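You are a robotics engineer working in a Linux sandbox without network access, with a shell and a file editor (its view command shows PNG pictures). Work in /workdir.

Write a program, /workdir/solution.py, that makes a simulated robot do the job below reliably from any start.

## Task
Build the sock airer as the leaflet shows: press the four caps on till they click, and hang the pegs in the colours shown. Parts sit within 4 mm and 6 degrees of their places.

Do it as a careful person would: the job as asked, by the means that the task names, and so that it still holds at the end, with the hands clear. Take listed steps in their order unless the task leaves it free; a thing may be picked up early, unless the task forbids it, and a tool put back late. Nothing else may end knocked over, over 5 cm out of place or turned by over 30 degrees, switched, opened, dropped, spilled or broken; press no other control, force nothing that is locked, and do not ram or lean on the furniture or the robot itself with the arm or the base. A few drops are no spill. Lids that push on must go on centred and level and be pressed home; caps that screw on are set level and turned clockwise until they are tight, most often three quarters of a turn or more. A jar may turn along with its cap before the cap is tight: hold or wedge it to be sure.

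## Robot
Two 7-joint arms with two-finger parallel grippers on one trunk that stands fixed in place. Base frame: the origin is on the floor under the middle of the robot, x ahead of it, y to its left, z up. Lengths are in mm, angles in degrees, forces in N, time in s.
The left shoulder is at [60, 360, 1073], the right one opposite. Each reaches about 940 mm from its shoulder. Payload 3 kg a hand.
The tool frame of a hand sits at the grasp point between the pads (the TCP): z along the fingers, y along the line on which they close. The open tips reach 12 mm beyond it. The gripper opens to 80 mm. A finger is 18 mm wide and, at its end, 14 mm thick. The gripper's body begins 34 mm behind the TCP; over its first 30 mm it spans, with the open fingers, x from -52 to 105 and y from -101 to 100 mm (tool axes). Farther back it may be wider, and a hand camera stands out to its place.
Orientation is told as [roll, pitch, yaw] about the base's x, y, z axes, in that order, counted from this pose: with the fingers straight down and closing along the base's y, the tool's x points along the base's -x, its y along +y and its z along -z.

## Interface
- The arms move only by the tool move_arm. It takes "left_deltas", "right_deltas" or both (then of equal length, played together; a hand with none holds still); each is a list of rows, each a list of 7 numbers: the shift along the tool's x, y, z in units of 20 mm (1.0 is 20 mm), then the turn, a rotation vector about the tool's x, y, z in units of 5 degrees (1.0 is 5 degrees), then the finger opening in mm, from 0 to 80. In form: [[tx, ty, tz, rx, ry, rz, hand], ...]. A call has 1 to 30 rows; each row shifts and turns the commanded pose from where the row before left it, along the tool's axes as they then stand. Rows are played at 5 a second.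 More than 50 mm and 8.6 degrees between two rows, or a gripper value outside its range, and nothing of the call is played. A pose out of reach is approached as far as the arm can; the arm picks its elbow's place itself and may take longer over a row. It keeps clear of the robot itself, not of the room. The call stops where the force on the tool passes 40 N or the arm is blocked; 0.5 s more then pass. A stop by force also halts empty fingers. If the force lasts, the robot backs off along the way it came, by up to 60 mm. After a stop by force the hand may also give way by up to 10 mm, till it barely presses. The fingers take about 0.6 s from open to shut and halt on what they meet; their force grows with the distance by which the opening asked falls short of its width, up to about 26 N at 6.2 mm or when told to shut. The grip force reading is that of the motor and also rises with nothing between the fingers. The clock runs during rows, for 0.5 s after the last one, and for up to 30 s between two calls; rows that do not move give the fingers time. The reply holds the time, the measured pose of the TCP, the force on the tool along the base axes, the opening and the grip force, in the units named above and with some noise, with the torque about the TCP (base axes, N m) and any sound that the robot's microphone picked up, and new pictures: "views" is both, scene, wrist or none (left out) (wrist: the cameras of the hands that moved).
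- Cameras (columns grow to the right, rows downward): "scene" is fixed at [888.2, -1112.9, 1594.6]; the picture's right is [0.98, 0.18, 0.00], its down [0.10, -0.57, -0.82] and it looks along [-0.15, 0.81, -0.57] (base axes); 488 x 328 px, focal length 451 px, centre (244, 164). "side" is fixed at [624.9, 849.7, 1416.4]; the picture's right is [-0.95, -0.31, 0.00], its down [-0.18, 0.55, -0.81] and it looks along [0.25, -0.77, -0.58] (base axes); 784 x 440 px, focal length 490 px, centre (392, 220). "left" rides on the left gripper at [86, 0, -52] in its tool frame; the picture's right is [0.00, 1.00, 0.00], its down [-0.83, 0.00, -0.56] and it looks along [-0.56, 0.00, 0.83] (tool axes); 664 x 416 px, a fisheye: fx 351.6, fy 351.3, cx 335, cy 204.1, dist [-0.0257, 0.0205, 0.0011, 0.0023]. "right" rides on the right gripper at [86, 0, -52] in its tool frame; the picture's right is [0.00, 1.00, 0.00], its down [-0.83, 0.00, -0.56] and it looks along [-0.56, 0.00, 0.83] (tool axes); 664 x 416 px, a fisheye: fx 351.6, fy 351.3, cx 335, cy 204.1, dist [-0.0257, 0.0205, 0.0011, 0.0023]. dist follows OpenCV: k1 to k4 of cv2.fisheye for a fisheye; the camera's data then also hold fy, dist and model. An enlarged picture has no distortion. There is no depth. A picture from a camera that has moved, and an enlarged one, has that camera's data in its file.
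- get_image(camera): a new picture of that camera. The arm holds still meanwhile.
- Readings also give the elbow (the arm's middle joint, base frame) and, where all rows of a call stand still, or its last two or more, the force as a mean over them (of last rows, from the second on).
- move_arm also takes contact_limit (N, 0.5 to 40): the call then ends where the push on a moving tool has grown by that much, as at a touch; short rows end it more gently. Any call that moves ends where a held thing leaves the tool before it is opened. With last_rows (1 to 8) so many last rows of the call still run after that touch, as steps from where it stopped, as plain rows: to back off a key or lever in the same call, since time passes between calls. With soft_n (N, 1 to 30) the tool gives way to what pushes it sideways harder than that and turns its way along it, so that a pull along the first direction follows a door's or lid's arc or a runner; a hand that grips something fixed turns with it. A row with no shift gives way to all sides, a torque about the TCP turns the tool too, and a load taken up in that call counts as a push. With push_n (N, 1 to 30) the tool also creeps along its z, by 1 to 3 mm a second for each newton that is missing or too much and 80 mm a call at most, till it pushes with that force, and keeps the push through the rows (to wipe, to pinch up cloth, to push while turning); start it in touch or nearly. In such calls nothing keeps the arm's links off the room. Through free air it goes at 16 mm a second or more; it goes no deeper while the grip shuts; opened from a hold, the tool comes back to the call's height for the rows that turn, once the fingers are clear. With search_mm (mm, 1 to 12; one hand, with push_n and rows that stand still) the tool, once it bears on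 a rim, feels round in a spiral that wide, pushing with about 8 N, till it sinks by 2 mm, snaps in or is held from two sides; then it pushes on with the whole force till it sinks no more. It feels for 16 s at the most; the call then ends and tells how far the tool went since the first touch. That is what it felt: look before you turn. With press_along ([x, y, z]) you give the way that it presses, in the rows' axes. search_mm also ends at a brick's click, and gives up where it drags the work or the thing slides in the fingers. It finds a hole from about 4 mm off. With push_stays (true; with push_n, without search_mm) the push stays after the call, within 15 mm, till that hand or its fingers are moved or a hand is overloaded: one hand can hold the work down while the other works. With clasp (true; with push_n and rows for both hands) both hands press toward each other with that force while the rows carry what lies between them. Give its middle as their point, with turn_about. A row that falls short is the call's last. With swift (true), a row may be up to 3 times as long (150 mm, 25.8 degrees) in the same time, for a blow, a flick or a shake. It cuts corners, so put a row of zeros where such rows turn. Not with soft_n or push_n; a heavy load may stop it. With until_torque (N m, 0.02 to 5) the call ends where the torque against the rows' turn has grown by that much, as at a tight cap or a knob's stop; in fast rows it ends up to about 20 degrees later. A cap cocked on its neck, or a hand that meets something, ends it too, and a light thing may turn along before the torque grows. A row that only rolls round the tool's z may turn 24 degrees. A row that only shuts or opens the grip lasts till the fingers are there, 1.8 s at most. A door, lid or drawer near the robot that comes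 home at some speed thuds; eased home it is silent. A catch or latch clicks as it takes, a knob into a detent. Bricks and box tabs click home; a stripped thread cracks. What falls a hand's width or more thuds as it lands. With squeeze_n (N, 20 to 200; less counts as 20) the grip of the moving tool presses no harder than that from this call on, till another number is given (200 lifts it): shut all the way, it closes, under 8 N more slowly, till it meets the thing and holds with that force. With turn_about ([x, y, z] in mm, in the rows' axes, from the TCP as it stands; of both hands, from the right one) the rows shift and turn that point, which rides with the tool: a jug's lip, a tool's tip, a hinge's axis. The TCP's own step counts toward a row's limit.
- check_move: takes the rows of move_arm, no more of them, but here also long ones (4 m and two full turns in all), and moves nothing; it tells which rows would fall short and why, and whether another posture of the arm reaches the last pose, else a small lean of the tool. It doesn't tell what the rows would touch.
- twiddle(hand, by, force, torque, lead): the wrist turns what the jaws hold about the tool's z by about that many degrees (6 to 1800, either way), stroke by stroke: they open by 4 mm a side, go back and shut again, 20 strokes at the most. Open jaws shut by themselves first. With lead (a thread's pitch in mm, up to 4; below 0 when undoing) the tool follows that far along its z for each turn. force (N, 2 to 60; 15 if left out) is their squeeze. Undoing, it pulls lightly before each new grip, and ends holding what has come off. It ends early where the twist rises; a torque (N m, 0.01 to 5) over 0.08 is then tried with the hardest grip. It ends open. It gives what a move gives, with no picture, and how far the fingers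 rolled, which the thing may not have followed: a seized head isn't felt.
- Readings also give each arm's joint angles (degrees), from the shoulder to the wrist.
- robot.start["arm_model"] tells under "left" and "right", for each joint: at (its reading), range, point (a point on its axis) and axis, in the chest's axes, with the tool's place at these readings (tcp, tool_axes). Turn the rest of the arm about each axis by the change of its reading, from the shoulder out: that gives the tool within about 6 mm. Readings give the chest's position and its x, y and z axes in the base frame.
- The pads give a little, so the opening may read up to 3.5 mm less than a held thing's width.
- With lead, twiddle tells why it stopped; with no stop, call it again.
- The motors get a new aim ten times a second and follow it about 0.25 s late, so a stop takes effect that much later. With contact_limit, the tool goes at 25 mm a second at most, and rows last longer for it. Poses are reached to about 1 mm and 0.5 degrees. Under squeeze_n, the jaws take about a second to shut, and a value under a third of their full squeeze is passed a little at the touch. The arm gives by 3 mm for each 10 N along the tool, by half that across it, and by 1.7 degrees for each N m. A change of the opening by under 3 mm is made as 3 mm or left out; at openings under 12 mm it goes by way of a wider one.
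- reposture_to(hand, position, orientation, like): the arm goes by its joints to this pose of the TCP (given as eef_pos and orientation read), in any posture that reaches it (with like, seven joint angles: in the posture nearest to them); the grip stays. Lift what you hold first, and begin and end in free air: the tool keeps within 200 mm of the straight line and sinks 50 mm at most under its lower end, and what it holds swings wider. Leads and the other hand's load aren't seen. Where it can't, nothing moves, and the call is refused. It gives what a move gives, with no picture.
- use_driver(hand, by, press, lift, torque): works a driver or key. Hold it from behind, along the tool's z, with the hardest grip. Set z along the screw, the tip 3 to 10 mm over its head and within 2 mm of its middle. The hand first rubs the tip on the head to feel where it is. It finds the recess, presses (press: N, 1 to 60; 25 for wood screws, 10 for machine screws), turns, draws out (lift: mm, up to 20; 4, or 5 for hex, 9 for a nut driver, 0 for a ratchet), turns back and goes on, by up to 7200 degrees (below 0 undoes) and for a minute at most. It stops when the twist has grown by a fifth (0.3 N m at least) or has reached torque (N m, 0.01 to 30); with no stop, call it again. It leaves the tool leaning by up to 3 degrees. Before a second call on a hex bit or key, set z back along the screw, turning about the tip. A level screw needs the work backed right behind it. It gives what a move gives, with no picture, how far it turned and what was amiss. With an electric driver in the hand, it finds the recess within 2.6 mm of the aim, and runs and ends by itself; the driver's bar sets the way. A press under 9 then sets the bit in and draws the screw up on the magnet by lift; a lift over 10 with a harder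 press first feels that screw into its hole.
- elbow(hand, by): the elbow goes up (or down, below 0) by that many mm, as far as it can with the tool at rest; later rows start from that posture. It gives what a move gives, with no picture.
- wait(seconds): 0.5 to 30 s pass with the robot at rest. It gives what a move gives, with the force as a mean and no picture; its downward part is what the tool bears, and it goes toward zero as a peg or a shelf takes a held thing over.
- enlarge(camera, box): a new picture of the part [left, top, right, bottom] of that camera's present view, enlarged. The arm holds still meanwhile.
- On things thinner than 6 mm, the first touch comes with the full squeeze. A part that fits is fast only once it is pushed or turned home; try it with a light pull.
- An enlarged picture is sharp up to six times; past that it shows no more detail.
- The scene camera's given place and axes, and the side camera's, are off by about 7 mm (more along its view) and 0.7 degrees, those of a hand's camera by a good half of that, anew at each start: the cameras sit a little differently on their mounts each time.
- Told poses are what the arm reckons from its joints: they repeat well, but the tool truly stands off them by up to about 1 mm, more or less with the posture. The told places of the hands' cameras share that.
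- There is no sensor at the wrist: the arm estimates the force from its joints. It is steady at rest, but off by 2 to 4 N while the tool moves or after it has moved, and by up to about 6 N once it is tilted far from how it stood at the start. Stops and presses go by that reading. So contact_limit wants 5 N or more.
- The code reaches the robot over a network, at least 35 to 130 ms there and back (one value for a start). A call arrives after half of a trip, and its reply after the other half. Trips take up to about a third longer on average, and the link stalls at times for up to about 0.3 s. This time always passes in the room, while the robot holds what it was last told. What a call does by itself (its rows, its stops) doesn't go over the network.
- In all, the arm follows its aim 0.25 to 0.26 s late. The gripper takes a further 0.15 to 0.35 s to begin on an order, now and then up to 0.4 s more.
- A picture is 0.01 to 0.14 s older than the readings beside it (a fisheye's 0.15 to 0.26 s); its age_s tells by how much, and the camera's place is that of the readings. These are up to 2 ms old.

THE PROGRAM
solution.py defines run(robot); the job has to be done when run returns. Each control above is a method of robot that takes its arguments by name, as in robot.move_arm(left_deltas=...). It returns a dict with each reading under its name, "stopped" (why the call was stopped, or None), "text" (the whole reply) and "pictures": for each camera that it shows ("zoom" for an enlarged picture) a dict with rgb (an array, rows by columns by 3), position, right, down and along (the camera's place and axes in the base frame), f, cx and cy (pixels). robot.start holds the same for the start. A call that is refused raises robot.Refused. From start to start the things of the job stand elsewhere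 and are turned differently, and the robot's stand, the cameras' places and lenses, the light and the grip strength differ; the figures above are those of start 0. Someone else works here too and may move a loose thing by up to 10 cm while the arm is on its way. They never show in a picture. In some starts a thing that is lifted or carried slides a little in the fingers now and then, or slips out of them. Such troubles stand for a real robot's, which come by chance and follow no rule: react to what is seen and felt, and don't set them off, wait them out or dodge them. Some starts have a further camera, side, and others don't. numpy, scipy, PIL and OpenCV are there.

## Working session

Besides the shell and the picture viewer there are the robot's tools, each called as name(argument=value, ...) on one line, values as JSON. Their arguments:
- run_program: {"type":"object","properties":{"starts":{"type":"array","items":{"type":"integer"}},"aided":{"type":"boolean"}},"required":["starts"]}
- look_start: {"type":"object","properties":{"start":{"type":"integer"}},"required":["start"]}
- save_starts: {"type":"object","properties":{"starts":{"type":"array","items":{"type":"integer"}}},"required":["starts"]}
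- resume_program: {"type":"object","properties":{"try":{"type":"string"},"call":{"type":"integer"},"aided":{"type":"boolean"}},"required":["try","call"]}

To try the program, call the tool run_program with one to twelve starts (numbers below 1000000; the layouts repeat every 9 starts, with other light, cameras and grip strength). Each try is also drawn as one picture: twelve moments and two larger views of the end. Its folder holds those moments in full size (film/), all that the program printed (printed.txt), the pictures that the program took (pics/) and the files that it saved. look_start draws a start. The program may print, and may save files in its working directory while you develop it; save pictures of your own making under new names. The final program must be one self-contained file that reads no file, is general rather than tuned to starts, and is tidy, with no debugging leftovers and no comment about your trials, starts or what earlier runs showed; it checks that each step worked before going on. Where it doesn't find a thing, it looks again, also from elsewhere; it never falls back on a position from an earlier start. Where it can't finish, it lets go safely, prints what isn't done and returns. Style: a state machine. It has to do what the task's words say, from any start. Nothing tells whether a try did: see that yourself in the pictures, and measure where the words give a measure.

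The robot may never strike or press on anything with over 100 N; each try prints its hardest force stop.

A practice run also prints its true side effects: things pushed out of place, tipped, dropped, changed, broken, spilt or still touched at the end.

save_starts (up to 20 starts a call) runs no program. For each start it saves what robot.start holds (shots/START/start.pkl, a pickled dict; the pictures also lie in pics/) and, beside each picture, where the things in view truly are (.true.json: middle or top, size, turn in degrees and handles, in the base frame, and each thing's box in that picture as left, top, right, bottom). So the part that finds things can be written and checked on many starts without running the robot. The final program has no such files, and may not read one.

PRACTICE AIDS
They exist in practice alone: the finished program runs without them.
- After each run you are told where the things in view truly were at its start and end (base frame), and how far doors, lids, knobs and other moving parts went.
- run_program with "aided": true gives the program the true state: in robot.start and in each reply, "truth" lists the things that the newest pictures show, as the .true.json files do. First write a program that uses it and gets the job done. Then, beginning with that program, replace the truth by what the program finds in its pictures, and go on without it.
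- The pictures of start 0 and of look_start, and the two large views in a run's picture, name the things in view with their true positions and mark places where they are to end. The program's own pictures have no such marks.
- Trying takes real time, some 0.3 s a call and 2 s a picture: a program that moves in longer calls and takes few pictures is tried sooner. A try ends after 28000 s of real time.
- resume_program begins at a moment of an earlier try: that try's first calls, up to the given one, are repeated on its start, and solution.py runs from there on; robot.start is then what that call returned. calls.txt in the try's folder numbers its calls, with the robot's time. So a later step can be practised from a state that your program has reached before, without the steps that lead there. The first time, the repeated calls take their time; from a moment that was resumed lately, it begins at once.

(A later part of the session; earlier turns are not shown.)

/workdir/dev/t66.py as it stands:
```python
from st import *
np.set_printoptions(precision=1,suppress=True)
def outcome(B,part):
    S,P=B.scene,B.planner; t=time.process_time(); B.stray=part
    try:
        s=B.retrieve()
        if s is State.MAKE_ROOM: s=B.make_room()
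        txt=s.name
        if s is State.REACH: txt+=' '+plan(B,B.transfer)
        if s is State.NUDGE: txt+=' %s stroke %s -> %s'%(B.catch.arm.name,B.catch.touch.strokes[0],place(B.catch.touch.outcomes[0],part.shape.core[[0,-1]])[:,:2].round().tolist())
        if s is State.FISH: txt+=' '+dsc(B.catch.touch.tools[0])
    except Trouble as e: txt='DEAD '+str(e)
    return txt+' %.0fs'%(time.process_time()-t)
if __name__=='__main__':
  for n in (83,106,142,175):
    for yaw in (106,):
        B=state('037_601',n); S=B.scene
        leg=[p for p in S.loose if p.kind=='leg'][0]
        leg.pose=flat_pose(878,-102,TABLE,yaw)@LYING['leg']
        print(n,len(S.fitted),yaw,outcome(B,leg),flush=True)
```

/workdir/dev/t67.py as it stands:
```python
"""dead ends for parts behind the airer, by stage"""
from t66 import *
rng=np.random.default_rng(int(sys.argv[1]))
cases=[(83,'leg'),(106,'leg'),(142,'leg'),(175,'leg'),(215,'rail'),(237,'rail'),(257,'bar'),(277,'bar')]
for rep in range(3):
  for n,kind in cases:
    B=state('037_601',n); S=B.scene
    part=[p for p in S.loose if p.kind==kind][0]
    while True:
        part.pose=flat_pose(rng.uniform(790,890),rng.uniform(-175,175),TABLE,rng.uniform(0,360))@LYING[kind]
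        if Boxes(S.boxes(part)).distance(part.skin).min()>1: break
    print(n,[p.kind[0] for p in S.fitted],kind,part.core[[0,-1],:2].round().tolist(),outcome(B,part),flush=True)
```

```bash
cd /workdir; sed -n 1,420p src/i_builder.py
```

```text
# --------------------------------------------------------------------------
# The state machine
# --------------------------------------------------------------------------

LOOKOUTS = ((630, 310, 1030, 15), (660, 180, 1060, -15))
ASIDE = ((0, 0), (40, -150), (40, 150), (90, 40))
SEATED = {"leg": (2, 2, 0.5, 1.5, 1.5, 1), "rail": (3, 3, 1, 0.1, 1, 1.5), "bar": (3, 3, 1, 0.1, 1, 1.5),
          "cap": (1.5, 1.5, 3, 1, 1, 0.01), "peg": (1.5, 1.5, 3, 2, 2, 0.01)}
PLAY = {"leg": (4, 4, 0.01, 1, 1, 1), "rail": (4, 4, 0.01, 0.01, 0.01, 2), "bar": (4, 4, 0.01, 0.01, 0.01, 2)}
CROSSWISE = (0.01, 4, 0.01, 0.01, 0.01, 2)      # for a bar none of whose holes show
HOPS = ((0, 0), (2.5, 0), (-2.5, 0), (0, 3), (0, -3), (5, 0), (-5, 0))     # tries at a seat: farther, and aside
MOST_VIEWS = 11
MOST_SETBACKS = 12       # in a row, with no part fitted in between
MOST_DETOURS = 24        # likewise: moves of parts or of the base that fit nothing


class State(Enum):
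    LOOK_ROUND = auto()
    READ_LEAFLET = auto()
    TAKE_STOCK = auto()
    LOOK_CLOSER = auto()
    CHOOSE = auto()
    BRING_HOME = auto()
    MOVE_BASE = auto()
    RETRIEVE = auto()
    MAKE_ROOM = auto()
    NUDGE = auto()
    FISH = auto()
    SIGHT_SEAT = auto()
    REACH = auto()
    GRASP = auto()
    LAY_DOWN = auto()
    ALIGN = auto()
    INSERT = auto()
    PRESS = auto()
    RELEASE = auto()
    VERIFY = auto()
    TAMP = auto()
    RECOVER = auto()
    GIVE_UP = auto()
    INSPECT = auto()
    FINISH = auto()
    DONE = auto()


class Builder:
    """Each state is the method of the same name, which gives the next state."""

    def __init__(self, robot):
        self.robot = robot
        self.arms = [Arm(robot, "right"), Arm(robot, "left")]
        self.scene = Scene()
        self.planner, self.hauler = Planner(self.scene, self.arms), Hauler(self.scene, self.arms)
        self.views, self.stale = [], True
        self.transfer = self.haul = self.stray = self.catch = self.failed = None
        self.setbacks = self.detours = self.searches = self.tries = 0

    def run(self, state=State.LOOK_ROUND):
        while state is not State.DONE:
            try:
                state = getattr(self, state.name.lower())()
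            except (Trouble, self.robot.Refused) as trouble:
                print(f"Setback in {state.name}: {trouble}")
                self.setbacks, self.failed = self.setbacks + 1, state
                state = State.RECOVER if self.setbacks < MOST_SETBACKS else State.GIVE_UP

    def drive(self, arm, target, opening=None, onward=()):
        """Takes a hand to the target, in a posture that also suits the poses it is to go on to."""
        way = paced([arm.pose, *self.planner.route(arm, target)], 15, 3)
        stop, swivel = self.planner.swivel_on(arm, way, list(onward))
        if swivel:
            arm.go(*way[:stop + 1], rest=1)
            arm.swivel(swivel)
        arm.go(*way[stop:], rest=2, opening=opening)

    def travel(self, arm, target, opening=None, onward=()):
        for other in self.arms:
            if other is not arm:
                self.park(other)
        self.drive(arm, target, opening, onward)

    def park(self, arm):
        if not arm.parked:
            self.drive(arm, arm.parking)

    def go_to_lookout(self, arm, lookout, opening):
        (x, y, z, lean), (dx, dy) = lookout, ASIDE[self.searches % len(ASIDE)]
        self.travel(arm, pose_of((x + dx, arm.side * (y + dy), z), hand_axes(0, lean)), opening)

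    # ---- finding out how things stand

    def look_round(self):
        self.views = self.views if self.searches else []
        for arm in self.arms:
            self.go_to_lookout(arm, LOOKOUTS[0], 80)
            if not arm.calibrated:
                arm.calibrate()
            down = arm.look()
            arm.table_tone = down.table_tone = commonest_tone(down)
            self.go_to_lookout(arm, LOOKOUTS[1], 80)
            self.views += [down, arm.look()]
        return State.TAKE_STOCK if self.scene.jobs else State.READ_LEAFLET

    def read_leaflet(self):
        for arm, view in zip(self.arms[::-1], self.views[::-2]):
            for window in plan_windows(view):
                self.go_to_lookout(arm, LOOKOUTS[1], 80)
                colours = read_plan(arm.enlarge(window))
                if colours:
                    print("Pegs from left to right:", colours)
                    self.scene.jobs = leaflet_jobs(colours)
                    return State.TAKE_STOCK
        self.searches += 1
        raise Trouble("the leaflet's plan is not to be seen")

    def take_stock(self):
        self.searches += 1
        self.views = self.views[-MOST_VIEWS:]
        missing = self.scene.take_stock(self.views)
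        if missing:
            print("Not seen yet:", ", ".join(f"{colour} {kind}" for kind, colour in missing))
        has_clue = self.scene.clue is not None
        if self.searches == 1 and (has_clue or missing and self.scene.fitted):
            return State.LOOK_CLOSER
        if missing and self.searches < len(ASIDE) and not any(part.askew for part in self.scene.loose):
            return State.LOOK_CLOSER if has_clue and self.searches % 2 else State.LOOK_ROUND
        self.stale, self.searches = False, 0
        return State.CHOOSE

    def look_closer(self):
        """Looks from three sides at where a missing part seems to be, or else into the tray."""
        point = self.scene.base.centre if self.scene.clue is None else self.scene.clue
        for yaws in ((60, 90, 120), (-30, 0, 30), (-60, -90, -120)):
            self.views.append(self.look_at(point, 230, self.arms, None, yaws))
        return State.TAKE_STOCK

    def choose(self):
        if self.stale:
            return State.LOOK_ROUND
        scene, planner, job = self.scene, self.planner, self.scene.next_job
        if job is None:
            return State.INSPECT
        self.detours += 1
        if self.detours > MOST_DETOURS + self.setbacks:
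            return State.GIVE_UP
        if job.part:
            return self.tamp_again(job)
        astray = not (scene.fitted and self.failed is State.BRING_HOME) and self.hauler.way_home()
        if not scene.fitted:
            if astray:
                return State.BRING_HOME
            self.transfer = planner.laying_aside(planner.caps_shut_in())
            if self.transfer:
                return State.REACH
        parts = [part for part in scene.parts_for(job) if not part.askew]
        strays = [part for part in scene.loose if self.setbacks < 6 or part.is_like(job) and not parts]
        is_growing = job.kind not in ("cap", "peg")
        strays = [part for part in strays if part.askew or is_growing and is_behind_site(part.centre)]
        if strays:
            self.stray = max(strays, key=lambda part: part.centre[2])
            return State.RETRIEVE
        if not parts:
            self.setbacks += 3       # each search for it has been thorough
            raise Trouble(f"there is no part for the {job.name}")
        with scene.airer_at(SITE if astray else scene.base.pose):
            self.transfer = planner.direct(job, parts) or planner.relay(job, parts)
        if not self.transfer:
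            self.stray = parts[self.setbacks % len(parts)]
            return State.RETRIEVE
        if astray:
            return State.BRING_HOME
        return State.SIGHT_SEAT if self.transfer.job and self.transfer.hides_seat else State.REACH

    # ---- moving the base

    def bring_home(self):
        way = self.hauler.way_home()
        in_the_way = self.hauler.parts_in(way)
        if not in_the_way:
            return self.haul_toward(way[0])
        self.transfer, self.stray = self.planner.laying_aside(in_the_way, self.hauler.sweep(way)), in_the_way[0]
        return State.REACH if self.transfer else State.RETRIEVE

    def haul_toward(self, site):
        self.haul = self.hauler.haul(site)
        if not self.haul:
            raise Trouble("no hand can move the base")
        return State.MOVE_BASE

    def find_base(self, view, reach, pivot=None):
        base = self.scene.base
        fit = fit_shape([(view, base.shape)], base.colour, base.pose, FLAT, reach, pivot=pivot,
                        blockers=self.scene.boxes(base))
        if not fit.good(0.45):
            raise Trouble("the base is not where it was")
        self.scene.move_base(fit.pose)

    def move_base(self):
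        haul, base, bare = self.haul, self.scene.base, not self.scene.fitted
        arm = haul.arm
        self.travel(arm, raised(base.pose @ haul.clear, 80), haul.opening, [base.pose @ haul.clear])
        if bare:
            self.find_base(arm.look(), 7)
        arm.go(raised(base.pose @ haul.clear, 25))
        if arm.feel(base.pose @ haul.clear)["stopped"]:
            raise Trouble("the fingers met something over the base")
        if haul.shuts:
            arm.grip(0)
        way = [slid(base.pose, haul.site, share) @ haul.bearing for share in np.linspace(0, 1, 31)]
        stopped = arm.follow(way, step=10, turning=4)["stopped"]
        reached = arm.pose @ inverse(haul.bearing)
        self.scene.move_base(flat_pose(*reached[:2, 3], TABLE, heading(reached[:3, 0])))
        if haul.shuts:
            arm.grip(haul.opening)
        arm.go(*(raised(base.pose @ haul.clear, by) for by in (5, 80)), step=16, rest=2)
        if stopped:
            raise Trouble("the base does not slide")
        if not bare:
            return State.LOOK_ROUND
        self.find_base(arm.look(), 16)
        return State.CHOOSE

    # ---- getting at a part that has fallen on something, or lies out of reach

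    def retrieve(self):
        keep_out = self.hauler.sweep(self.hauler.way_home())
        has_outline = not (self.stray.kind == "cap" and self.scene.rides(self.stray))
        self.transfer = self.planner.laying_aside([self.stray] * has_outline, keep_out)
        if self.transfer:
            return State.REACH
        catch = self.catch = Angler(self.scene, self.stray).catch(self.arms)
        if catch:
            (tool,), (held,), opening = catch.touch.tools, catch.touch.outcomes, catch.touch.opening
            self.transfer = self.planner.landing(catch.arm, catch.part, tool, held, opening, keep_out)
        return State.FISH if self.transfer else State.MAKE_ROOM

    def make_room(self):
        """Takes away a peg that is in the hand's way, or nudges the part, or moves the airer."""
        scene, part = self.scene, self.stray
        pegs = scene.pegs_round(part)
        blocked = pegs and Angler(scene, part, pegs).catch(self.arms)
        if not blocked:
            self.catch = Nudger(scene, part).catch(self.arms)
            if self.catch:
                return State.NUDGE
            blocked = pegs and Nudger(scene, part, pegs).catch(self.arms)
        if blocked:
            return self.take_away(min(pegs, key=blocked.room_from))
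        way = way_to_free(part, self.hauler, Angler) or way_to_free(part, self.hauler, Nudger) or self.hauler.way_home()
        if not way:
            self.planner.failed_picks.clear()
            raise Trouble(f"no hand can fetch the {part.colour} {part.kind}")
        in_the_way = [other for other in self.hauler.parts_in(way, 0) if other is not part]
        self.transfer = self.planner.laying_aside(in_the_way, self.hauler.sweep(way, 40))
        return State.REACH if self.transfer else self.haul_toward(way[0])

    def take_away(self, peg):
        if peg in self.scene.fitted:
            self.scene.unhang(peg)
        self.transfer = self.planner.laying_aside([peg], self.hauler.sweep(self.hauler.way_home()))
        if not self.transfer:
            raise Trouble(f"the {peg.colour} peg is in the way")
        return State.REACH

    def wriggle_in(self):
        arm, way_in = self.catch.arm, self.catch.way_out[:0:-1]
        self.travel(arm, way_in[0], self.catch.touch.opening, self.catch.way_out[::-1])
        return arm.thread(way_in, 10)

    def wriggle_out(self):
        arm = self.catch.arm
        if not any(arm.thread(self.catch.way_out, limit) for limit in (10, 20, 30)):
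            raise Trouble(f"the {arm.name} hand is hemmed in")

    def nudge(self):
        arm, touch = self.catch.arm, self.catch.touch
        if self.wriggle_in():
            if touch.presses:
                arm.feel(raised(arm.pose, -3 * DRAG_GAP), 5, step=2)
            start = raised(arm.pose, -1.5 * touch.presses)
            arm.follow([start, shifted(start, touch.strokes[0])], step=5, contact_limit=20 if touch.presses else 10)
        self.wriggle_out()
        self.scene.forget(self.catch.part)
        self.stale = True
        return State.CHOOSE

    def fish(self):
        arm, part = self.catch.arm, self.catch.part
        if self.wriggle_in():
            arm.grip(0)
            if 7 < arm.opening < part.shape.width + 8:
                self.take_hold()
            else:
                arm.grip(self.catch.touch.opening)
        self.wriggle_out()
        if not arm.load:
            raise Trouble(f"the fingers missed the {part.kind}")
        part.askew = True
        return self.carry()

    # ---- fetching a part

    def find_fitted(self, job, view, pivot, slack=None):
        """Sees where a part that is already on really stands, round that point."""
        scene, part = self.scene, job.part
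        fit = fit_shape([(view, part.shape)], part.colour, part.pose, slack or PLAY[part.kind], 6, part.pose[:3, :3],
                        pivot, scene.boxes(part))
        if not fit.good(0.45):
            scene.doubt(job)
            raise Trouble(f"the {job.name} is not where it was")
        if part.kind != "leg" and np.linalg.norm(place(fit.pose, part.shape.core) - part.core, axis=1).max() > 6:
            scene.move_base(fit.pose @ inverse(part.pose) @ scene.base.pose)       # the whole airer has been pushed
            self.stale = True
        part.pose, job.doubted = fit.pose, False

    def look_at(self, point, distance, arms, part, yaws=range(0, 360, 30)):
        arm, tool = self.planner.viewpoint(point, distance, arms, self.scene.boxes(part), yaws)
        self.travel(arm, tool)
        return arm.look()

    def sight_seat(self):
        """Looks at the seat while the hand is still empty."""
        job, arms = self.transfer.job, [self.transfer.arm]
        if job.kind == "leg":
            mouth = place(self.scene.goal(job), SINK["leg"] * UP)
            self.find_base(self.look_at(mouth, 150, arms, self.scene.base), 6, mouth)
        for support in job.on:
            pin = self.scene.pin(job, support.part)
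            self.find_fitted(support, self.look_at(pin, 150, arms, support.part), pin)
        return State.REACH

    def reach(self):
        transfer, scene = self.transfer, self.scene
        arm, part = transfer.arm, transfer.part
        self.travel(arm, transfer.pick @ BACKED_OFF, transfer.first_opening, [transfer.pick])
        view = arm.look()
        fit = refit_closely(part, view, scene.boxes(part))
        if not fit.good(0.5 if self.setbacks or part.askew else 0.7):
            raise Trouble(f"the {part.kind} is not where it was")
        shift, angle = apart(part.pose, fit.pose)
        part.pose = fit.pose
        if shift > 12 or angle > 15:
            return State.CHOOSE
        fingers = place(transfer.pick, finger_balls(transfer.first_opening)[:, :3])
        for other in scene.loose:
            if other is not part and Boxes(other.boxes).distance(fingers).min() < 10:
                fit = refit(other, view, 4, scene.boxes(other))
                other.pose = fit.pose if fit.good(0.7, 60) else other.pose
        transfer.first_opening = self.planner.roomiest_opening(transfer)
        return State.GRASP

    def grasp(self):
        transfer = self.transfer
        arm, part = transfer.arm, transfer.part
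        for aside in (0, 1.3, -1.3):
            pick = transfer.pick @ pose_of(aside * Y)
            arm.go(pick @ pose_of(-25 * UP), step=14, rest=2, opening=transfer.first_opening)
            arm.settle(pick @ pose_of(-25 * UP))
            stopped = arm.feel(pick)["stopped"]
            if not stopped:
                arm.settle(pick)
                break
            if "blocked" in stopped:
                raise Trouble(f"the {arm.name} arm met something on its way to the {part.kind}")
            if part.askew and apart(arm.pose, pick)[0] < 4:
                break
        else:
            raise Trouble(f"the fingers met something beside the {part.kind}")
        arm.grip(0)
        if not (arm.holds(transfer.grasp.width or part.shape.width) or part.is_slat and arm.holds(SLAT)):
            raise Trouble(f"the fingers missed the {part.kind}")
        self.take_hold(aside)
        eased = self.planner.easing(part) @ arm.pose
        arm.go(eased, raised(eased, self.planner.lift_for(part) or LIFT[part.kind]), step=14)
        return self.carry()

    def take_hold(self, aside=0.0):
        transfer = self.transfer
        arm, part = transfer.arm, transfer.part
        self.planner.failed_picks.clear()
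        part.pose = part.pose @ transfer.first_twist
        if part.is_slat and arm.holds(SLAT):
            part.pose, part.askew = part.pose @ pose_of(axes=turn(X, 90)), True
        transfer.origin = part.pose
        arm.load, arm.hold, arm.span = part, pose_of(aside * Y) @ inverse(arm.pose) @ part.pose, arm.opening

    def carry(self):
        arm, self.tries = self.transfer.arm, 0
        if arm.load.is_slat and arm.holds(SLAT):
            raise Trouble(f"the {arm.load.kind} stands on its edge")
        return State.ALIGN if self.transfer.job else State.LAY_DOWN

    def lay_down(self):
        transfer = self.transfer
        arm, part = transfer.arm, transfer.part
        down = transfer.spot @ transfer.last_twist @ inverse(arm.hold)
        self.travel(arm, raised(down, LIFT[part.kind]), onward=[down, down @ BACKED_OFF])
        arm.feel(raised(down, -0.5))
        arrived = apart(arm.pose, down)[0] < 3
        self.let_go(arm, transfer.last_opening)
        may_roll = part.kind in ("cap", "peg") and transfer.spot[2, 2] < 0.9
        self.stale |= part.askew or may_roll or not arrived
        part.pose, part.askew = transfer.spot, False
        return State.CHOOSE

    def let_go(self, arm, opening):
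        arm.load = None
        arm.grip(opening)
        arm.go(arm.pose @ BACKED_OFF, step=14, rest=2)

    # ---- fitting it

    def seat_pose(self, height=0.0):
        """The tool's pose with the held part that high above its seat."""
        transfer = self.transfer
        return raised(self.scene.goal(transfer.job) @ transfer.last_twist @ inverse(transfer.arm.hold), height)

    def find_support(self, view):
```

```bash
cd /workdir/dev; export OMP_NUM_THREADS=1; (timeout 560 python3 t67.py 1 > /tmp/t67_1.log 2>&1 &); timeout 560 python3 t67.py 2 > /tmp/t67_2.log 2>&1; cut -c1-200 /tmp/t67_1.log; echo; cut -c1-200 /tmp/t67_2.log
```

```text
83 [] leg [[800.0, -22.0], [969.0, -110.0]] REACH left leg (821,-32,756) y152 l40 -> SPOT (699,516,756) y119 l40 m42 o28/28 2s
106 ['l'] leg [[792.0, 191.0], [854.0, 11.0]] REACH left leg (816,120,756) y-70 l-20 -> SPOT (724,473,756) y-60 l-20 m59 o28/28 2s
142 ['l', 'l'] leg [[811.0, -179.0], [810.0, 12.0]] REACH right peg (811,-283,828) y30 l-50 -> SPOT (644,-316,757) y-120 l36 m45 o32/32 4s
175 ['l', 'l', 'l'] leg [[774.0, -201.0], [910.0, -68.0]] REACH right peg (766,-285,828) y59 l-50 -> SPOT (644,-316,757) y-120 l36 m52 o32/32 6s
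215 ['l', 'l', 'l', 'l'] rail [[800.0, 78.0], [935.0, 1.0]] REACH left rail (666,291,753) y-94 l0 -> SPOT (700,350,753) y0 l0 m61 o34/34 33s
237 ['l', 'l', 'l', 'l', 'r'] rail [[808.0, -19.0], [891.0, -149.0]] FISH (816,-29,756) y142 l29 4s
257 ['l', 'l', 'l', 'l', 'r', 'r'] bar [[839.0, 131.0], [843.0, -123.0]] DEAD no hand can fetch the wood bar 132s
277 ['l', 'l', 'l', 'l', 'r', 'r', 'b'] bar [[828.0, 12.0], [910.0, -228.0]] DEAD no hand can fetch the wood bar 120s
83 [] leg [[799.0, -78.0], [960.0, 24.0]] REACH right peg (763,-419,827) y-135 l59 -> SPOT (629,-440,757) y29 l-26 m53 o32/32 6s
106 ['l'] leg [[822.0, 54.0], [924.0, 216.0]] REACH left leg (861,117,756) y-147 l40 -> SPOT (724,473,756) y119 l40 m50 o38/28 1s
142 ['l', 'l'] leg [[837.0, 187.0], [792.0, 1.0]] REACH left leg (825,138,756) y-78 l-20 -> SPOT (712,459,756) y-60 l-20 m57 o38/28 1s
175 ['l', 'l', 'l'] leg [[917.0, -238.0], [830.0, -68.0]] REACH left rail (603,258,753) y-86 l0 -> SPOT (700,490,753) y0 l0 m62 o34/34 36s
215 ['l', 'l', 'l', 'l'] rail [[848.0, 118.0], [905.0, -26.0]] REACH left rail (666,291,753) y-94 l0 -> SPOT (700,595,753) y0 l0 m62 o34/34 41s
237 ['l', 'l', 'l', 'l', 'r'] rail [[799.0, -58.0], [850.0, 88.0]] DEAD no hand can fetch the grey rail 118s

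83 [] leg [[912.0, 99.0], [800.0, -55.0]] REACH right leg (824,-21,756) y-100 l44 -> SPOT (602,-361,756) y-120 l44 m42 o38/28 2s
106 ['l'] leg [[856.0, 43.0], [826.0, 231.0]] REACH left leg (842,131,756) y99 l34 -> SPOT (732,460,756) y-60 l34 m51 o28/28 1s
142 ['l', 'l'] leg [[935.0, -79.0], [784.0, -196.0]] FISH (790,-190,759) y-101 l14 5s
175 ['l', 'l', 'l'] leg [[839.0, -90.0], [907.0, 89.0]] REACH left rail (603,258,753) y-86 l0 -> SPOT (700,490,753) y0 l0 m62 o34/34 62s
215 ['l', 'l', 'l', 'l'] rail [[808.0, -68.0], [840.0, 84.0]] REACH right peg (763,-419,827) y-135 l59 -> SPOT (629,-440,757) y29 l-26 m53 o32/32 25s
237 ['l', 'l', 'l', 'l', 'r'] rail [[823.0, -88.0], [777.0, -235.0]] REACH right peg (811,-283,828) y30 l-50 -> SPOT (644,-316,757) y-120 l36 m45 o32/32 5s
257 ['l', 'l', 'l', 'l', 'r', 'r'] bar [[771.0, 248.0], [900.0, 30.0]] REACH left bar (774,242,755) y-59 l-14 -> SPOT (631,340,755) y-29 l-14 m45 o38/38 2s
277 ['l', 'l', 'l', 'l', 'r', 'r', 'b'] bar [[824.0, -152.0], [909.0, 87.0]] DEAD no hand can fetch the wood bar 123s
83 [] leg [[962.0, -103.0], [783.0, -170.0]] REACH right leg (878,-134,756) y20 l-24 -> SPOT (632,-309,756) y59 l-24 m52 o28/28 1s
106 ['l'] leg [[848.0, 68.0], [928.0, -106.0]] REACH left leg (858,45,756) y139 l40 -> SPOT (699,516,756) y119 l40 m39 o38/28 1s
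142 ['l', 'l'] leg [[910.0, -62.0], [862.0, -246.0]] REACH right leg (871,-208,756) y-154 l19 -> SPOT (601,-363,756) y-120 l19 m39 o58/28 1s
175 ['l', 'l', 'l'] leg [[906.0, 37.0], [854.0, 220.0]] REACH left leg (865,180,756) y105 l44 -> SPOT (778,291,756) y120 l44 m42 o28/28 1s
215 ['l', 'l', 'l', 'l'] rail [[803.0, 54.0], [855.0, -92.0]] NUDGE right stroke [  8.1 -22.7   0. ] -> [[811.0, 32.0], [863.0, -114.0]] 10s
237 ['l', 'l', 'l', 'l', 'r'] rail [[852.0, 91.0], [893.0, -58.0]] DEAD no hand can fetch the grey rail 103s
257 ['l', 'l', 'l', 'l', 'r', 'r'] bar [[965.0, 9.0], [804.0, -188.0]] REACH right peg (811,-283,828) y30 l-50 -> SPOT (728,-595,757) y180 l36 m44 o32/32 6s
277 ['l', 'l', 'l', 'l', 'r', 'r', 'b'] bar [[852.0, 10.0], [866.0, 264.0]] REACH left bar (865,256,756) y111 l19 -> SPOT (650,280,756) y180 l19 m32 o49/38 1s
83 [] leg [[879.0, -21.0], [893.0, 169.0]] REACH right cap (698,-193,755) y-59 l0 -> SPOT (630,-420,755) y-105 l0 m62 o32/32 42s
106 ['l'] leg [[882.0, 14.0], [893.0, -177.0]] REACH left rail (603,258,753) y-86 l0 -> SPOT (735,420,753) y-30 l0 m62 o34/34 64s
142 ['l', 'l'] leg [[910.0, -263.0], [863.0, -78.0]] REACH left rail (603,258,753) y-86 l0 -> SPOT (735,420,753) y-30 l0 m62 o34/34 41s
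175 ['l', 'l', 'l'] leg [[851.0, 237.0], [875.0, 48.0]] REACH left leg (856,188,756) y122 l50 -> SPOT (770,396,756) y89 l50 m56 o38/28 1s
215 ['l', 'l', 'l', 'l'] rail [[889.0, -87.0], [840.0, -234.0]] REACH right peg (811,-283,828) y30 l-50 -> SPOT (644,-316,757) y-120 l36 m45 o32/32 6s
```

```bash
cd /workdir; sed -n 420,700p src/i_builder.py; grep -n "def way_to_free" -A28 src/hi_fishing.py; cat dev/mk.py
```

```text
    def find_support(self, view):
        job, base = self.transfer.job, self.scene.base
        seat = self.scene.goal(job)[:3, 3]
        if job.kind == "leg":
            # This view is too flat to tell how far off the socket is, so it counts sideways only.
            before, side = base.pose, self.transfer.arm.pose[:3, 1]
            self.find_base(view, 6, seat)
            self.scene.move_base(shifted(before, side * (side @ (self.scene.goal(job)[:3, 3] - seat))))
        elif job.kind in ("cap", "peg"):
            bar, slack = job.on[0], CROSSWISE if self.transfer.hides_seat else None
            self.find_fitted(bar, view, self.scene.pin(job, bar.part), slack)

    def align(self):
        arm, part = self.transfer.arm, self.transfer.part
        hover = SINK[part.kind] + HOVER
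        self.travel(arm, self.seat_pose(hover), onward=[self.seat_pose(), self.seat_pose() @ BACKED_OFF])
        for leeway in (1, 1.5, 2.5):
            view = arm.look()
            arm.find_load(view, self.scene.boxes(part))
            self.find_support(view)
            shift, angle = apart(arm.pose, self.seat_pose(hover))
            if shift < 2.5 * leeway and angle < 2 * leeway:
                return State.INSERT
            off_middle = abs(inverse(arm.hold)[0, 3]) > 45
            if off_middle or (shift > 15 or angle > 10) and not self.planner.can_work_at(arm, self.seat_pose(), hover):
                raise Trouble(f"the {part.kind} has slid too far in the fingers")
            arm.go(self.seat_pose(hover), step=8, rest=2)
        raise Trouble(f"the {part.kind} cannot be lined up")

    def insert(self):
        arm, part = self.transfer.arm, self.transfer.part
        (farther, aside), side = HOPS[self.tries], arm.pose[:3, 1]
        seat = shifted(self.seat_pose(), farther * np.cross(side, UP) + aside * side)
        mouth = raised(seat, SINK[part.kind] + 5)
        arm.clicked = False
        arm.go(mouth, step=8)
        arm.settle(mouth)
        for limit in (10,) if part.kind == "peg" else (12, 12, 16):     # a peg swings in the fingers if it is forced
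            arm.feel(raised(seat, -1), limit, step=3)
            short = arm.pose[2, 3] - seat[2, 3]
            if short < (6 if part.kind == "cap" else 2.5):
                return State.PRESS if part.kind == "cap" else State.RELEASE
            seat[:2, 3] = arm.pose[:2, 3]       # a chamfer may have led the part aside
        self.tries += 1
        arm.go(raised(seat, SINK[part.kind] + HOVER), step=8, rest=2)
        if self.tries == len(HOPS):
            raise Trouble(f"the {part.kind} does not go in")
        return State.ALIGN

    def press(self):
        self.transfer.arm.press((13, 22))
        return State.RELEASE

    def release(self):
        transfer = self.transfer
        self.scene.forget(transfer.part)
        transfer.job.part, transfer.job.clicked = transfer.part, transfer.arm.clicked
        transfer.part.pose = self.scene.goal(transfer.job)
        self.let_go(transfer.arm, transfer.last_opening)
        return State.VERIFY

    def is_seated(self, job, view):
        part, goal = job.part, self.scene.goal(job)
        reach, leeway = (7, 9) if part.kind in ("cap", "peg") else (5, 5)      # these cannot rest just beside the seat
        fit = fit_shape([(view, part.shape)], part.colour, goal, SEATED[part.kind], reach, goal[:3, :3],
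                        blockers=self.scene.boxes(part))
        offset = (fit.pose - goal)[:3, 3] * (1, 1, 0.6)      # heights are less well seen from above
        return fit.good(0.45, 12) and np.linalg.norm(offset) < leeway and apart(fit.pose, goal)[1] < 4

    def confirm(self, job, view):
        """Checks that the job's part is in its place: in this view or, in doubt, from above."""
        part = job.part
        if not self.is_seated(job, view):
            top = place(part.pose, part.shape.corners[:, 2].max() * UP)
            distance = max(130, 1.5 * part.shape.corners[:, 0].max())
            if not self.is_seated(job, self.look_at(top, distance, self.arms, part)):
                job.part, job.done = None, False
                raise Trouble(f"the {job.name} is not in its place")

    def verify(self):
        job, arm = self.transfer.job, self.transfer.arm
        self.confirm(job, arm.look())
        if job.kind == "cap" and not job.clicked:
            return State.TAMP
        job.done, self.setbacks, self.detours = True, 0, 0
        print("Fitted the", job.name)
        return State.CHOOSE

    def tamp(self):
        """Presses on a cap with the tips of the shut fingers."""
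        arm, job, cap = self.transfer.arm, self.transfer.job, self.transfer.part
        arm.clicked = False
        if apart(arm.pose, self.seat_pose() @ BACKED_OFF)[0] > 10:
            self.travel(arm, self.seat_pose() @ BACKED_OFF)
        axes = arm.pose[:3, :3]
        edge = (FINGER_HALF * np.clip(-axes[2, 0] / 0.05, -1, 1), 0, TIP)
        touch = pose_of(place(cap.pose, CAP_HEIGHT * UP), axes) @ pose_of(np.negative(edge))
        arm.grip(0)
        arm.go(raised(touch, 10), step=10)
        arm.settle(raised(touch, 8))
        arm.press((20, 30))
        arm.go(raised(touch, 10), step=10)
        arm.go(self.seat_pose() @ BACKED_OFF, step=14, rest=4, opening=self.transfer.last_opening)
        job.clicked |= arm.clicked
        if not job.clicked:
            job.part = None
            raise Trouble("the cap does not click")
        return State.VERIFY

    def tamp_again(self, job):
        self.transfer = self.planner.direct(job, [job.part])
        if not self.transfer:
            raise Trouble(f"no hand can get at the {job.name}")
        self.transfer.arm.hold = inverse(self.transfer.grasp.pose)
        return State.TAMP

    # ---- setbacks, and the end

    def recover(self):
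        transfer = self.transfer
        if transfer and transfer.arm.load:
            arm = transfer.arm
            hover = SINK[arm.load.kind] + HOVER
            at_seat = transfer.job and apart(arm.pose, self.seat_pose())[0] < hover + 10
            if not arm.still_holds():
                if at_seat:
                    return State.RELEASE
            elif transfer.layings < 3:
                if at_seat:
                    arm.follow([raised(arm.pose, self.seat_pose(hover + 30)[2, 3] - arm.pose[2, 3])], step=8)
                self.stale, self.transfer = True, self.way_back(transfer)
                return State.LAY_DOWN
        elif self.failed in (State.REACH, State.GRASP):
            self.planner.failed_picks.append(transfer.pick)
        self.stale = True
        for arm in self.arms:
            self.get_clear(arm)
        if transfer:
            self.scene.forget(transfer.part)
        self.transfer = None
        return State.CHOOSE

    def way_back(self, transfer):
        """A part that sits as it was grasped goes back where it was; any other goes to a free spot."""
        arm, part = transfer.arm, transfer.part
        back = replace(transfer, spot=transfer.origin, last_twist=np.eye(4), last_opening=transfer.first_opening)
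        shift, angle = apart(inverse(arm.hold), transfer.grasp.pose)
        if part.askew or self.failed in (State.INSERT, State.LAY_DOWN) or shift > 4 or angle > 8:
            keep_out = self.hauler.sweep(self.hauler.way_home())
            back = self.planner.landing(arm, part, arm.pose, part.pose, arm.opening + 14, keep_out) or back
        return replace(back, job=None, origin=transfer.origin, layings=transfer.layings + 1)

    def get_clear(self, arm):
        """Sets down what the hand still holds, and draws it back from whatever it is close to."""
        if arm.load and arm.still_holds():
            arm.follow([raised(arm.pose, TABLE - arm.load.skin[:, 2].min())], contact_limit=6, step=5)
        arm.load = None
        if arm.asked == 0:
            arm.grip(arm.opening + 12)
        if hand_room(arm.pose, arm.opening, Boxes(self.scene.boxes())) < 10:
            arm.follow([arm.pose @ BACKED_OFF], step=14)

    def give_up(self):
        """The other caps and pegs can still go on if one of them cannot; all else ends the job."""
        job = self.scene.next_job
        if not job or job.kind not in ("cap", "peg"):
            return State.FINISH
        print("Giving up on the", job.name)
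        job.given_up, self.setbacks, self.detours = True, 0, 0
        return State.RECOVER

    def inspect(self):
        """Looks the finished airer over, and closely at any part that seems amiss."""
        scene = self.scene
        if any(arm.popped for arm in self.arms):
            print("A cap may have come loose.")
            for arm in self.arms:
                arm.popped = False
            for job in scene.jobs:
                job.done &= job.kind != "cap"
            return State.CHOOSE
        arm, tool = self.planner.viewpoint(place(scene.base.pose, 200 * UP), 230, self.arms, [], (0, 180))
        self.travel(arm, tool, 80)
        view = arm.look()
        for job in scene.jobs:
            if job.done and job.kind in ("cap", "peg"):
                self.confirm(job, view)
        return State.FINISH

    def finish(self):
        for step, arm in itertools.product((self.get_clear, self.park), self.arms):
            try:
                step(arm)
            except (Trouble, self.robot.Refused) as trouble:
                print("While clearing the hands:", trouble)
        undone = [job.name for job in self.scene.jobs if not job.done] if self.scene.jobs else ["whole airer"]
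        print("Not done: " + ", ".join(undone) if undone else "The airer is built.")
        return State.DONE


def run(robot):
    Builder(robot).run()
256:def way_to_free(part, hauler, tactic):
257-    """The airer's way to the place where this tactic works best on the part, or None."""
258-    scene, arms, choices = hauler.scene, hauler.arms, []
259-    ignored = scene.pegs_round(part)
260-    for cost, way in hauler.ways_aside():
261-        with scene.airer_at(way[-1]):
262-            prospects = tactic(scene, part, ignored).prospects(arms, 2000)
263-        if prospects:
264-            choices.append((cost - min(np.log(prospects[0][1].worth), 3), way))
265-    ways = (way for _, way in sorted(choices, key=lambda choice: choice[0]) if hauler.can_go_and_return(way))
266-    for way in itertools.islice(ways, 5):
267-        with scene.airer_at(way[-1]):
268-            if tactic(scene, part, ignored).catch(arms):
269-                return way
270-    return None
"""mk.py STOP_AFTER STOP_SETBACKS [run call STATE]"""
import sys,ld,base64,glob
s=ld.source()+'\n\n'+open('/workdir/dev/dbg.py').read()
s+='\nSTOP_AFTER, STOP_SETBACKS = %s, %s\n'%tuple(sys.argv[1:3])
if len(sys.argv)>3:
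    f=glob.glob('/workdir/runs/%s/s%04d.pkl'%(sys.argv[3].replace('_','_start'),int(sys.argv[4])))[0]
    s+='RESUME = (%s, %r, %r)\n'%(sys.argv[4],base64.b64encode(open(f,'rb').read()),sys.argv[5])
import os
s+=os.environ.get('X','')+'\n'
open('/workdir/solution.py','w').write(s)
```

```bash
cd /workdir/dev; cat dbg.py | head -120; cat ld.py; awk 'length>120{print FILENAME": "FNR}' ../src/*.py; cat ../runs/043_start700/printed.txt | head -40
```

```text
# ---- development logging
import pickle, time, sys, base64
np.set_printoptions(precision=1, suppress=True, linewidth=200)
LOG = open('log.txt', 'w')
_print = print
def log(*a):
    _print(*a, file=LOG, flush=True)
def print(*a):
    log('  PRINT', *a)
    if not str(a[0]).startswith(('Fitted', 'Pegs')): _print(*a)
class Spy:
    def __init__(s, robot): s.r = robot; s.n = 0; s.t = 0; s.Refused = robot.Refused; s.start = robot.start; s.truth = []; s.state = ''; s.best = s.troubles = 0; s.told = set()
    def __getattr__(s, name):
        f = getattr(s.r, name)
        def call(**k):
            s.n += 1
            r = f(**k); s.t = r.get('time', s.t)
            if r.get('truth') and r.get('pictures'):
                s.truth = r['truth']
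                with open('truth.pkl', 'ab') as out: pickle.dump((s.n, s.t, s.truth), out)
                B = getattr(s, 'B', None) if 'B' in s.__dict__ else None
                if B and B.scene.jobs and B.scene.base and s.state != 'look_round':
                    for t in s.truth:
                        P = [p for p in B.scene.airer + B.scene.loose if p.kind in t['name'].split()[-1] and (p.kind != 'peg' or p.colour in t['name'])]
                        if P:
                            p = min(P, key=lambda p: np.linalg.norm(p.centre - t['centre'])); key = tuple(np.round(np.array(t['centre']) / 8))
                            if np.linalg.norm(p.centre - t['centre']) > (2.5 if any(a.load is p for a in B.arms) else 7) and key not in s.told:
                                s.told.add(key); log('   !! #%d' % s.n, t['name'], 'is at', t['centre'], 'model', p.centre, 'HELD' if any(a.load is p for a in B.arms) else '')
            if name == 'move_arm':
                h = 'left' if 'left_deltas' in k else 'right'
                extra = [l for l in r['text'].split('\n') if not l.startswith(('left_', 'right_', 'time', 'chest', 'left j', 'right j', 'stops so', 'truth'))]
                o = k.get('contact_limit', '')
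                if o or r['stopped'] or r.get('heard') or r[h + '_grip_width'] < 1 or np.abs(np.array(k[h + '_deltas'])).max() == 0:
                    log('   #%d t=%.0f' % (s.n, s.t), h[0], o, r[h + '_eef_pos'], 'F', r[h + '_ft_force'], 'w', r[h + '_grip_width'], 'STOP' if 'as much as was asked' in str(r['stopped']) else 'STOPPED ' + r['stopped'][:150] if r['stopped'] else '', 'HEARD ' + r['heard'] if r.get('heard') else '')
            return r
        return call
_fit = fit_shape
def shape_name(shape):
    return next((k for k, v in SHAPES.items() if v is shape), 'peg_above' if shape is PEG_ABOVE_BLOCK else 'other')
def pack(v):
    d = dict(v.__dict__); d['rgb'] = cv2.imencode('.png', v.rgb.astype(np.uint8))[1]; return d
def fit_shape(sights, colour, pose, slack, reach=5.0, frame=np.eye(3), pivot=None, blockers=()):
    f = _fit(sights, colour, pose, slack, reach, frame, pivot, blockers)
    SPY.best = max(SPY.best, f.support) if SPY.state == 'align' and frame[0, 0] != 1 else 0
    if SPY.state not in ('take_stock', 'look_round') and colour:
        v, shape = sights[0]; c = shape.centre if pivot is None else place(inverse(pose), pivot); kind = shape_name(shape)
        at = place(f.pose, shape.centre if kind != 'peg_above' else SHAPES['peg'].centre)
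        T = [t for t in SPY.truth if kind[:3] in t['name'].split()[-1]]
        e = min((at - t['centre'] for t in T), key=np.linalg.norm, default=None)
        if not hasattr(v, 'number'):
            v.number = SPY.n; pickle.dump(pack(v), open('v%04d.pkl' % SPY.n, 'wb'))
        with open('fits.pkl', 'ab') as out:
            pickle.dump(dict(n=v.number, state=SPY.state, kind=kind, colour=colour, pose=pose, slack=slack, reach=reach, frame=frame, pivot=pivot, blockers=list(blockers), fit=(f.pose, f.support, f.seen)), out)
        if not (SPY.state == 'align' and frame[0, 0] != 1): log('   fit #%d %s %.2f/%d e%.1f' % (v.number, kind, f.support, f.seen, f.firm[0]), 'moved', place(f.pose, c) - place(pose, c), Rotation.from_matrix(f.pose[:3, :3] @ pose[:3, :3].T).as_rotvec(degrees=True), '' if e is None or np.linalg.norm(e) > 30 else 'err %s' % e)
    return f
_find_load = Arm.find_load
def find_load(a, view, blockers):
    h = a.hold; n = SPY.fits = 0; t = time.process_time()
    _find_load(a, view, blockers)
    d = a.hold @ inverse(h); at = a.load.centre
    T = [t for t in SPY.truth if a.load.kind[:3] in t['name'].split()[-1]]
    e = min((at - t['centre'] for t in T), key=np.linalg.norm, default=None)
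    log('   load #%d %s best %.2f' % (SPY.n, a.load.kind, SPY.best), 'slid', d[:3, 3], Rotation.from_matrix(d[:3, :3]).as_rotvec(degrees=True), '' if e is None or np.linalg.norm(e) > 30 else 'err %s' % e, 'cpu %.1f' % (time.process_time() - t))
    SPY.best = 0
Arm.find_load = find_load
def dump_state(B):
    keep = B.robot, B.views; B.robot = None; B.views = []
    for a in B.arms: a.robot = None
    def plain(o, memo):
        if id(o) in memo: return memo[id(o)]
        if isinstance(o, State): return {'__s': o.name}
        if isinstance(o, (list, tuple)): return type(o)(plain(x, memo) for x in o)
        if type(o).__name__ in ('Builder', 'Arm', 'Kinematics', 'Scene', 'Part', 'Job', 'Transfer', 'Planner', 'Grasp', 'Haul', 'Hauler', 'Catch', 'Touches'):
            d = memo[id(o)] = {'__c': type(o).__name__}
            for k, v in o.__dict__.items(): d[k] = plain(v, memo)
            return d
        return o
    pickle.dump(plain(B, {}), open('s%04d.pkl' % SPY.n, 'wb'))
    B.robot, B.views = keep
    for a in B.arms: a.robot = B.robot
def load_state(data):
    def build(o, memo):
        if id(o) in memo: return memo[id(o)]
        if isinstance(o, (list, tuple)): return type(o)(build(x, memo) for x in o)
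        if isinstance(o, dict) and '__s' in o: return State[o['__s']]
        if isinstance(o, dict) and '__c' in o:
            x = memo[id(o)] = object.__new__(globals()[o['__c']])
            for k, v in o.items():
                if k != '__c': x.__dict__[k] = build(v, memo)
            return x
        return o
    return build(data, {})
class Halt(BaseException): pass
def traced(name):
    f = getattr(Builder, name)
    def g(B):
        SPY.state = name; SPY.B = B; t = time.process_time()
        if name in ('choose', 'recover', 'align', 'reach', 'retrieve'): dump_state(B)
        if name == 'choose' and sum(j.done for j in B.scene.jobs) >= STOP_AFTER: raise Halt
        if name == 'take_stock': pickle.dump([pack(v) for v in B.views], open('round%04d.pkl' % SPY.n, 'wb')); dump_state(B)
        log('%s #%d t=%.0f' % (name.upper(), SPY.n, SPY.t))
        try: r = f(B)
        except Trouble as e:
            log('  TROUBLE', e)
            SPY.troubles += 1
            if SPY.troubles >= STOP_SETBACKS: print('halt', name, e); raise Halt
            _print('#%d' % SPY.n, end=' ')
            raise
        if name == 'take_stock': log('  STOCK', dict(Counter(p.kind for p in B.scene.loose)), 'base', B.scene.base.pose[:2, 3], round(heading(B.scene.base.pose[:3, 0])), 'cpu %.0f' % (time.process_time() - t))
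        if r.name == 'MOVE_BASE': log('  HAUL', B.haul.arm.name, B.scene.base.pose[:2, 3], round(heading(B.scene.base.pose[:3, 0])), '->', B.haul.site[:2, 3], round(heading(B.haul.site[:3, 0])), 'cpu %.0f' % (time.process_time() - t))
        if r.name in ('FISH', 'NUDGE'): C = B.catch; log('  WAY', C.arm.name, len(C.way_out), C.way_out[1][:3, 3], 'stroke', C.touch.strokes[0], 'out', C.way_out[-1][:3, 3], 'cost %.1f' % C.touch.costs[0], 'outcome', place(C.touch.outcomes[0], C.part.shape.centre), np.round(100 * C.touch.outcomes[0][:3, C.part.shape.axis]), 'cpu %.0f' % (time.process_time() - t))
        if name in ('choose', 'retrieve', 'bring_home', 'make_room') and B.transfer and r.name in ('REACH', 'SIGHT_SEAT', 'FISH'):
            T = B.transfer; e = (B.scene.goal(T.job) if T.job else T.spot) @ T.last_twist @ T.grasp.pose
            d = lambda p: '(%d,%d) y%d l%d' % (*p[:2, 3], heading(-p[:3, 0]), np.degrees(np.arcsin(p[2, 0])))
            log('  PLAN %s %s %s -> %s %s m%d o%d/%d cpu %.0fs' % (T.arm.name, T.part.kind, d(T.pick), T.job.name if T.job else 'SPOT', d(e), T.mark, T.first_opening, T.last_opening, time.process_time() - t))
        return r
    setattr(Builder, name, g)
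for _s in State:
    if _s is not State.DONE: traced(_s.name.lower())
STOP_AFTER, STOP_SETBACKS, RESUME = 99, 99, None
import glob,sys,os
def source(upto='zzz'):
    return ''.join(open(f).read() for f in sorted(glob.glob(os.environ.get('SRC','/workdir/src')+'/*.py')) if f.split('/')[-1]<upto)
if __name__=='__main__':
    s=source()
    for extra in sys.argv[1:]: s+='\n\n'+open(extra).read()
    open('/workdir/solution.py','w').write(s)
Pegs from left to right: {'far': ['purple', 'purple', 'blue', 'blue'], 'near': ['red', 'red', 'yellow', 'yellow']}
Setback in REACH: the cap is not where it was
Setback in ALIGN: the leg has slipped from the left hand
Fitted the far right leg
Setback in GRASP: the leg has slipped from the left hand
Fitted the near right leg
Setback in GRASP: the leg has slipped from the left hand
Fitted the far left leg
Setback in MAKE_ROOM: no hand can fetch the white leg
Setback in MAKE_ROOM: no hand can fetch the white leg
Setback in MAKE_ROOM: no hand can fetch the white leg
Setback in MAKE_ROOM: no hand can fetch the white leg
Setback in MAKE_ROOM: no hand can fetch the white leg
Setback in MAKE_ROOM: no hand can fetch the white leg
Setback in MAKE_ROOM: no hand can fetch the white leg
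Setback in MAKE_ROOM: no hand can fetch the white leg
Setback in MAKE_ROOM: no hand can fetch the white leg
Setback in MAKE_ROOM: no hand can fetch the white leg
Setback in MAKE_ROOM: no hand can fetch the white leg
Setback in MAKE_ROOM: no hand can fetch the white leg
Not done: near left leg, right rail, left rail, far bar, near bar, far left cap, far right cap, near left cap, near right cap, purple peg 1 of the far bar, purple peg 2 of the far bar, blue peg 3 of the far bar, blue peg 4 of the far bar, red peg 1 of the near bar, red peg 2 of the near bar, yellow peg 3 of the near bar, yellow peg 4 of the near bar
```

```bash
cd /workdir/dev; cp -r ../src ../src_ctx16a; X="is_behind_site = lambda *a: False" python3 mk.py 5 8; tail -3 ../solution.py
```

```text
STOP_AFTER, STOP_SETBACKS = 5, 8
is_behind_site = lambda *a: False
```

run_program(starts=[700], aided=true)

```text
start 700: the program ran to its end; ended at 476 s after 246 calls; force stops 0; side effects: none; picture: runs/044_start700/film.png
truly, at the start (base frame, mm): teal airer base middle [855.0, -3.0, 758.0], turned -81.0 degrees; white airer leg middle [847.0, 194.0, 748.0], turned -87.0 degrees; white airer leg middle [856.0, 263.0, 748.0], turned -97.0 degrees; white airer leg middle [846.0, 312.0, 748.0], turned -87.0 degrees; white airer leg middle [824.0, 386.0, 748.0], turned -83.0 degrees; grey end rail middle [604.0, 259.0, 746.0], turned 4.0 degrees; wooden peg bar middle [617.0, -67.0, 746.0], turned -88.0 degrees; grey end rail middle [667.0, 292.0, 746.0], turned -5.0 degrees; wooden peg bar middle [703.0, 44.0, 746.0], turned -89.0 degrees; red dolly peg middle [818.0, -323.0, 786.0], turned -91.0 degrees; red dolly peg middle [770.0, -368.0, 786.0], turned -91.0 degrees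; yellow dolly peg middle [771.0, -278.0, 786.0], turned -91.0 degrees; yellow dolly peg middle [817.0, -413.0, 786.0], turned -91.0 degrees; purple dolly peg middle [769.0, -413.0, 786.0], turned -91.0 degrees; purple dolly peg middle [819.0, -278.0, 786.0], turned -91.0 degrees; blue dolly peg middle [818.0, -368.0, 786.0], turned -91.0 degrees
truly, at the end (base frame, mm): teal airer base middle [687.0, 0.0, 758.0], turned -90.0 degrees; white airer leg middle [614.0, -128.0, 852.0], turned 180.0 degrees; white airer leg middle [760.0, 128.0, 852.0], turned 180.0 degrees; white airer leg middle [614.0, 128.0, 852.0], turned -180.0 degrees; white airer leg middle [760.0, -128.0, 852.0], turned -90.0 degrees; grey end rail middle [604.0, 259.0, 746.0], turned 4.0 degrees; wooden peg bar middle [770.0, -560.0, 746.0], turned 180.0 degrees; grey end rail middle [687.0, -128.0, 926.0], turned -90.0 degrees; wooden peg bar middle [735.0, -490.0, 746.0], turned 180.0 degrees; red dolly peg middle [818.0, -323.0, 786.0], turned -91.0 degrees; red dolly peg middle [770.0, -368.0, 786.0], turned -91.0 degrees; yellow dolly peg middle [771.0, -278.0, 786.0], turned -91.0 degrees; yellow dolly peg middle [817.0, -413.0, 786.0], turned -91.0 degrees; purple dolly peg middle [769.0, -413.0, 786.0], turned -91.0 degrees; purple dolly peg middle [819.0, -278.0, 786.0], turned -91.0 degrees; blue dolly peg middle [818.0, -368.0, 786.0], turned -91.0 degrees
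#175 Setback in GRASP: the leg has slipped from the left hand
halted at 246
```

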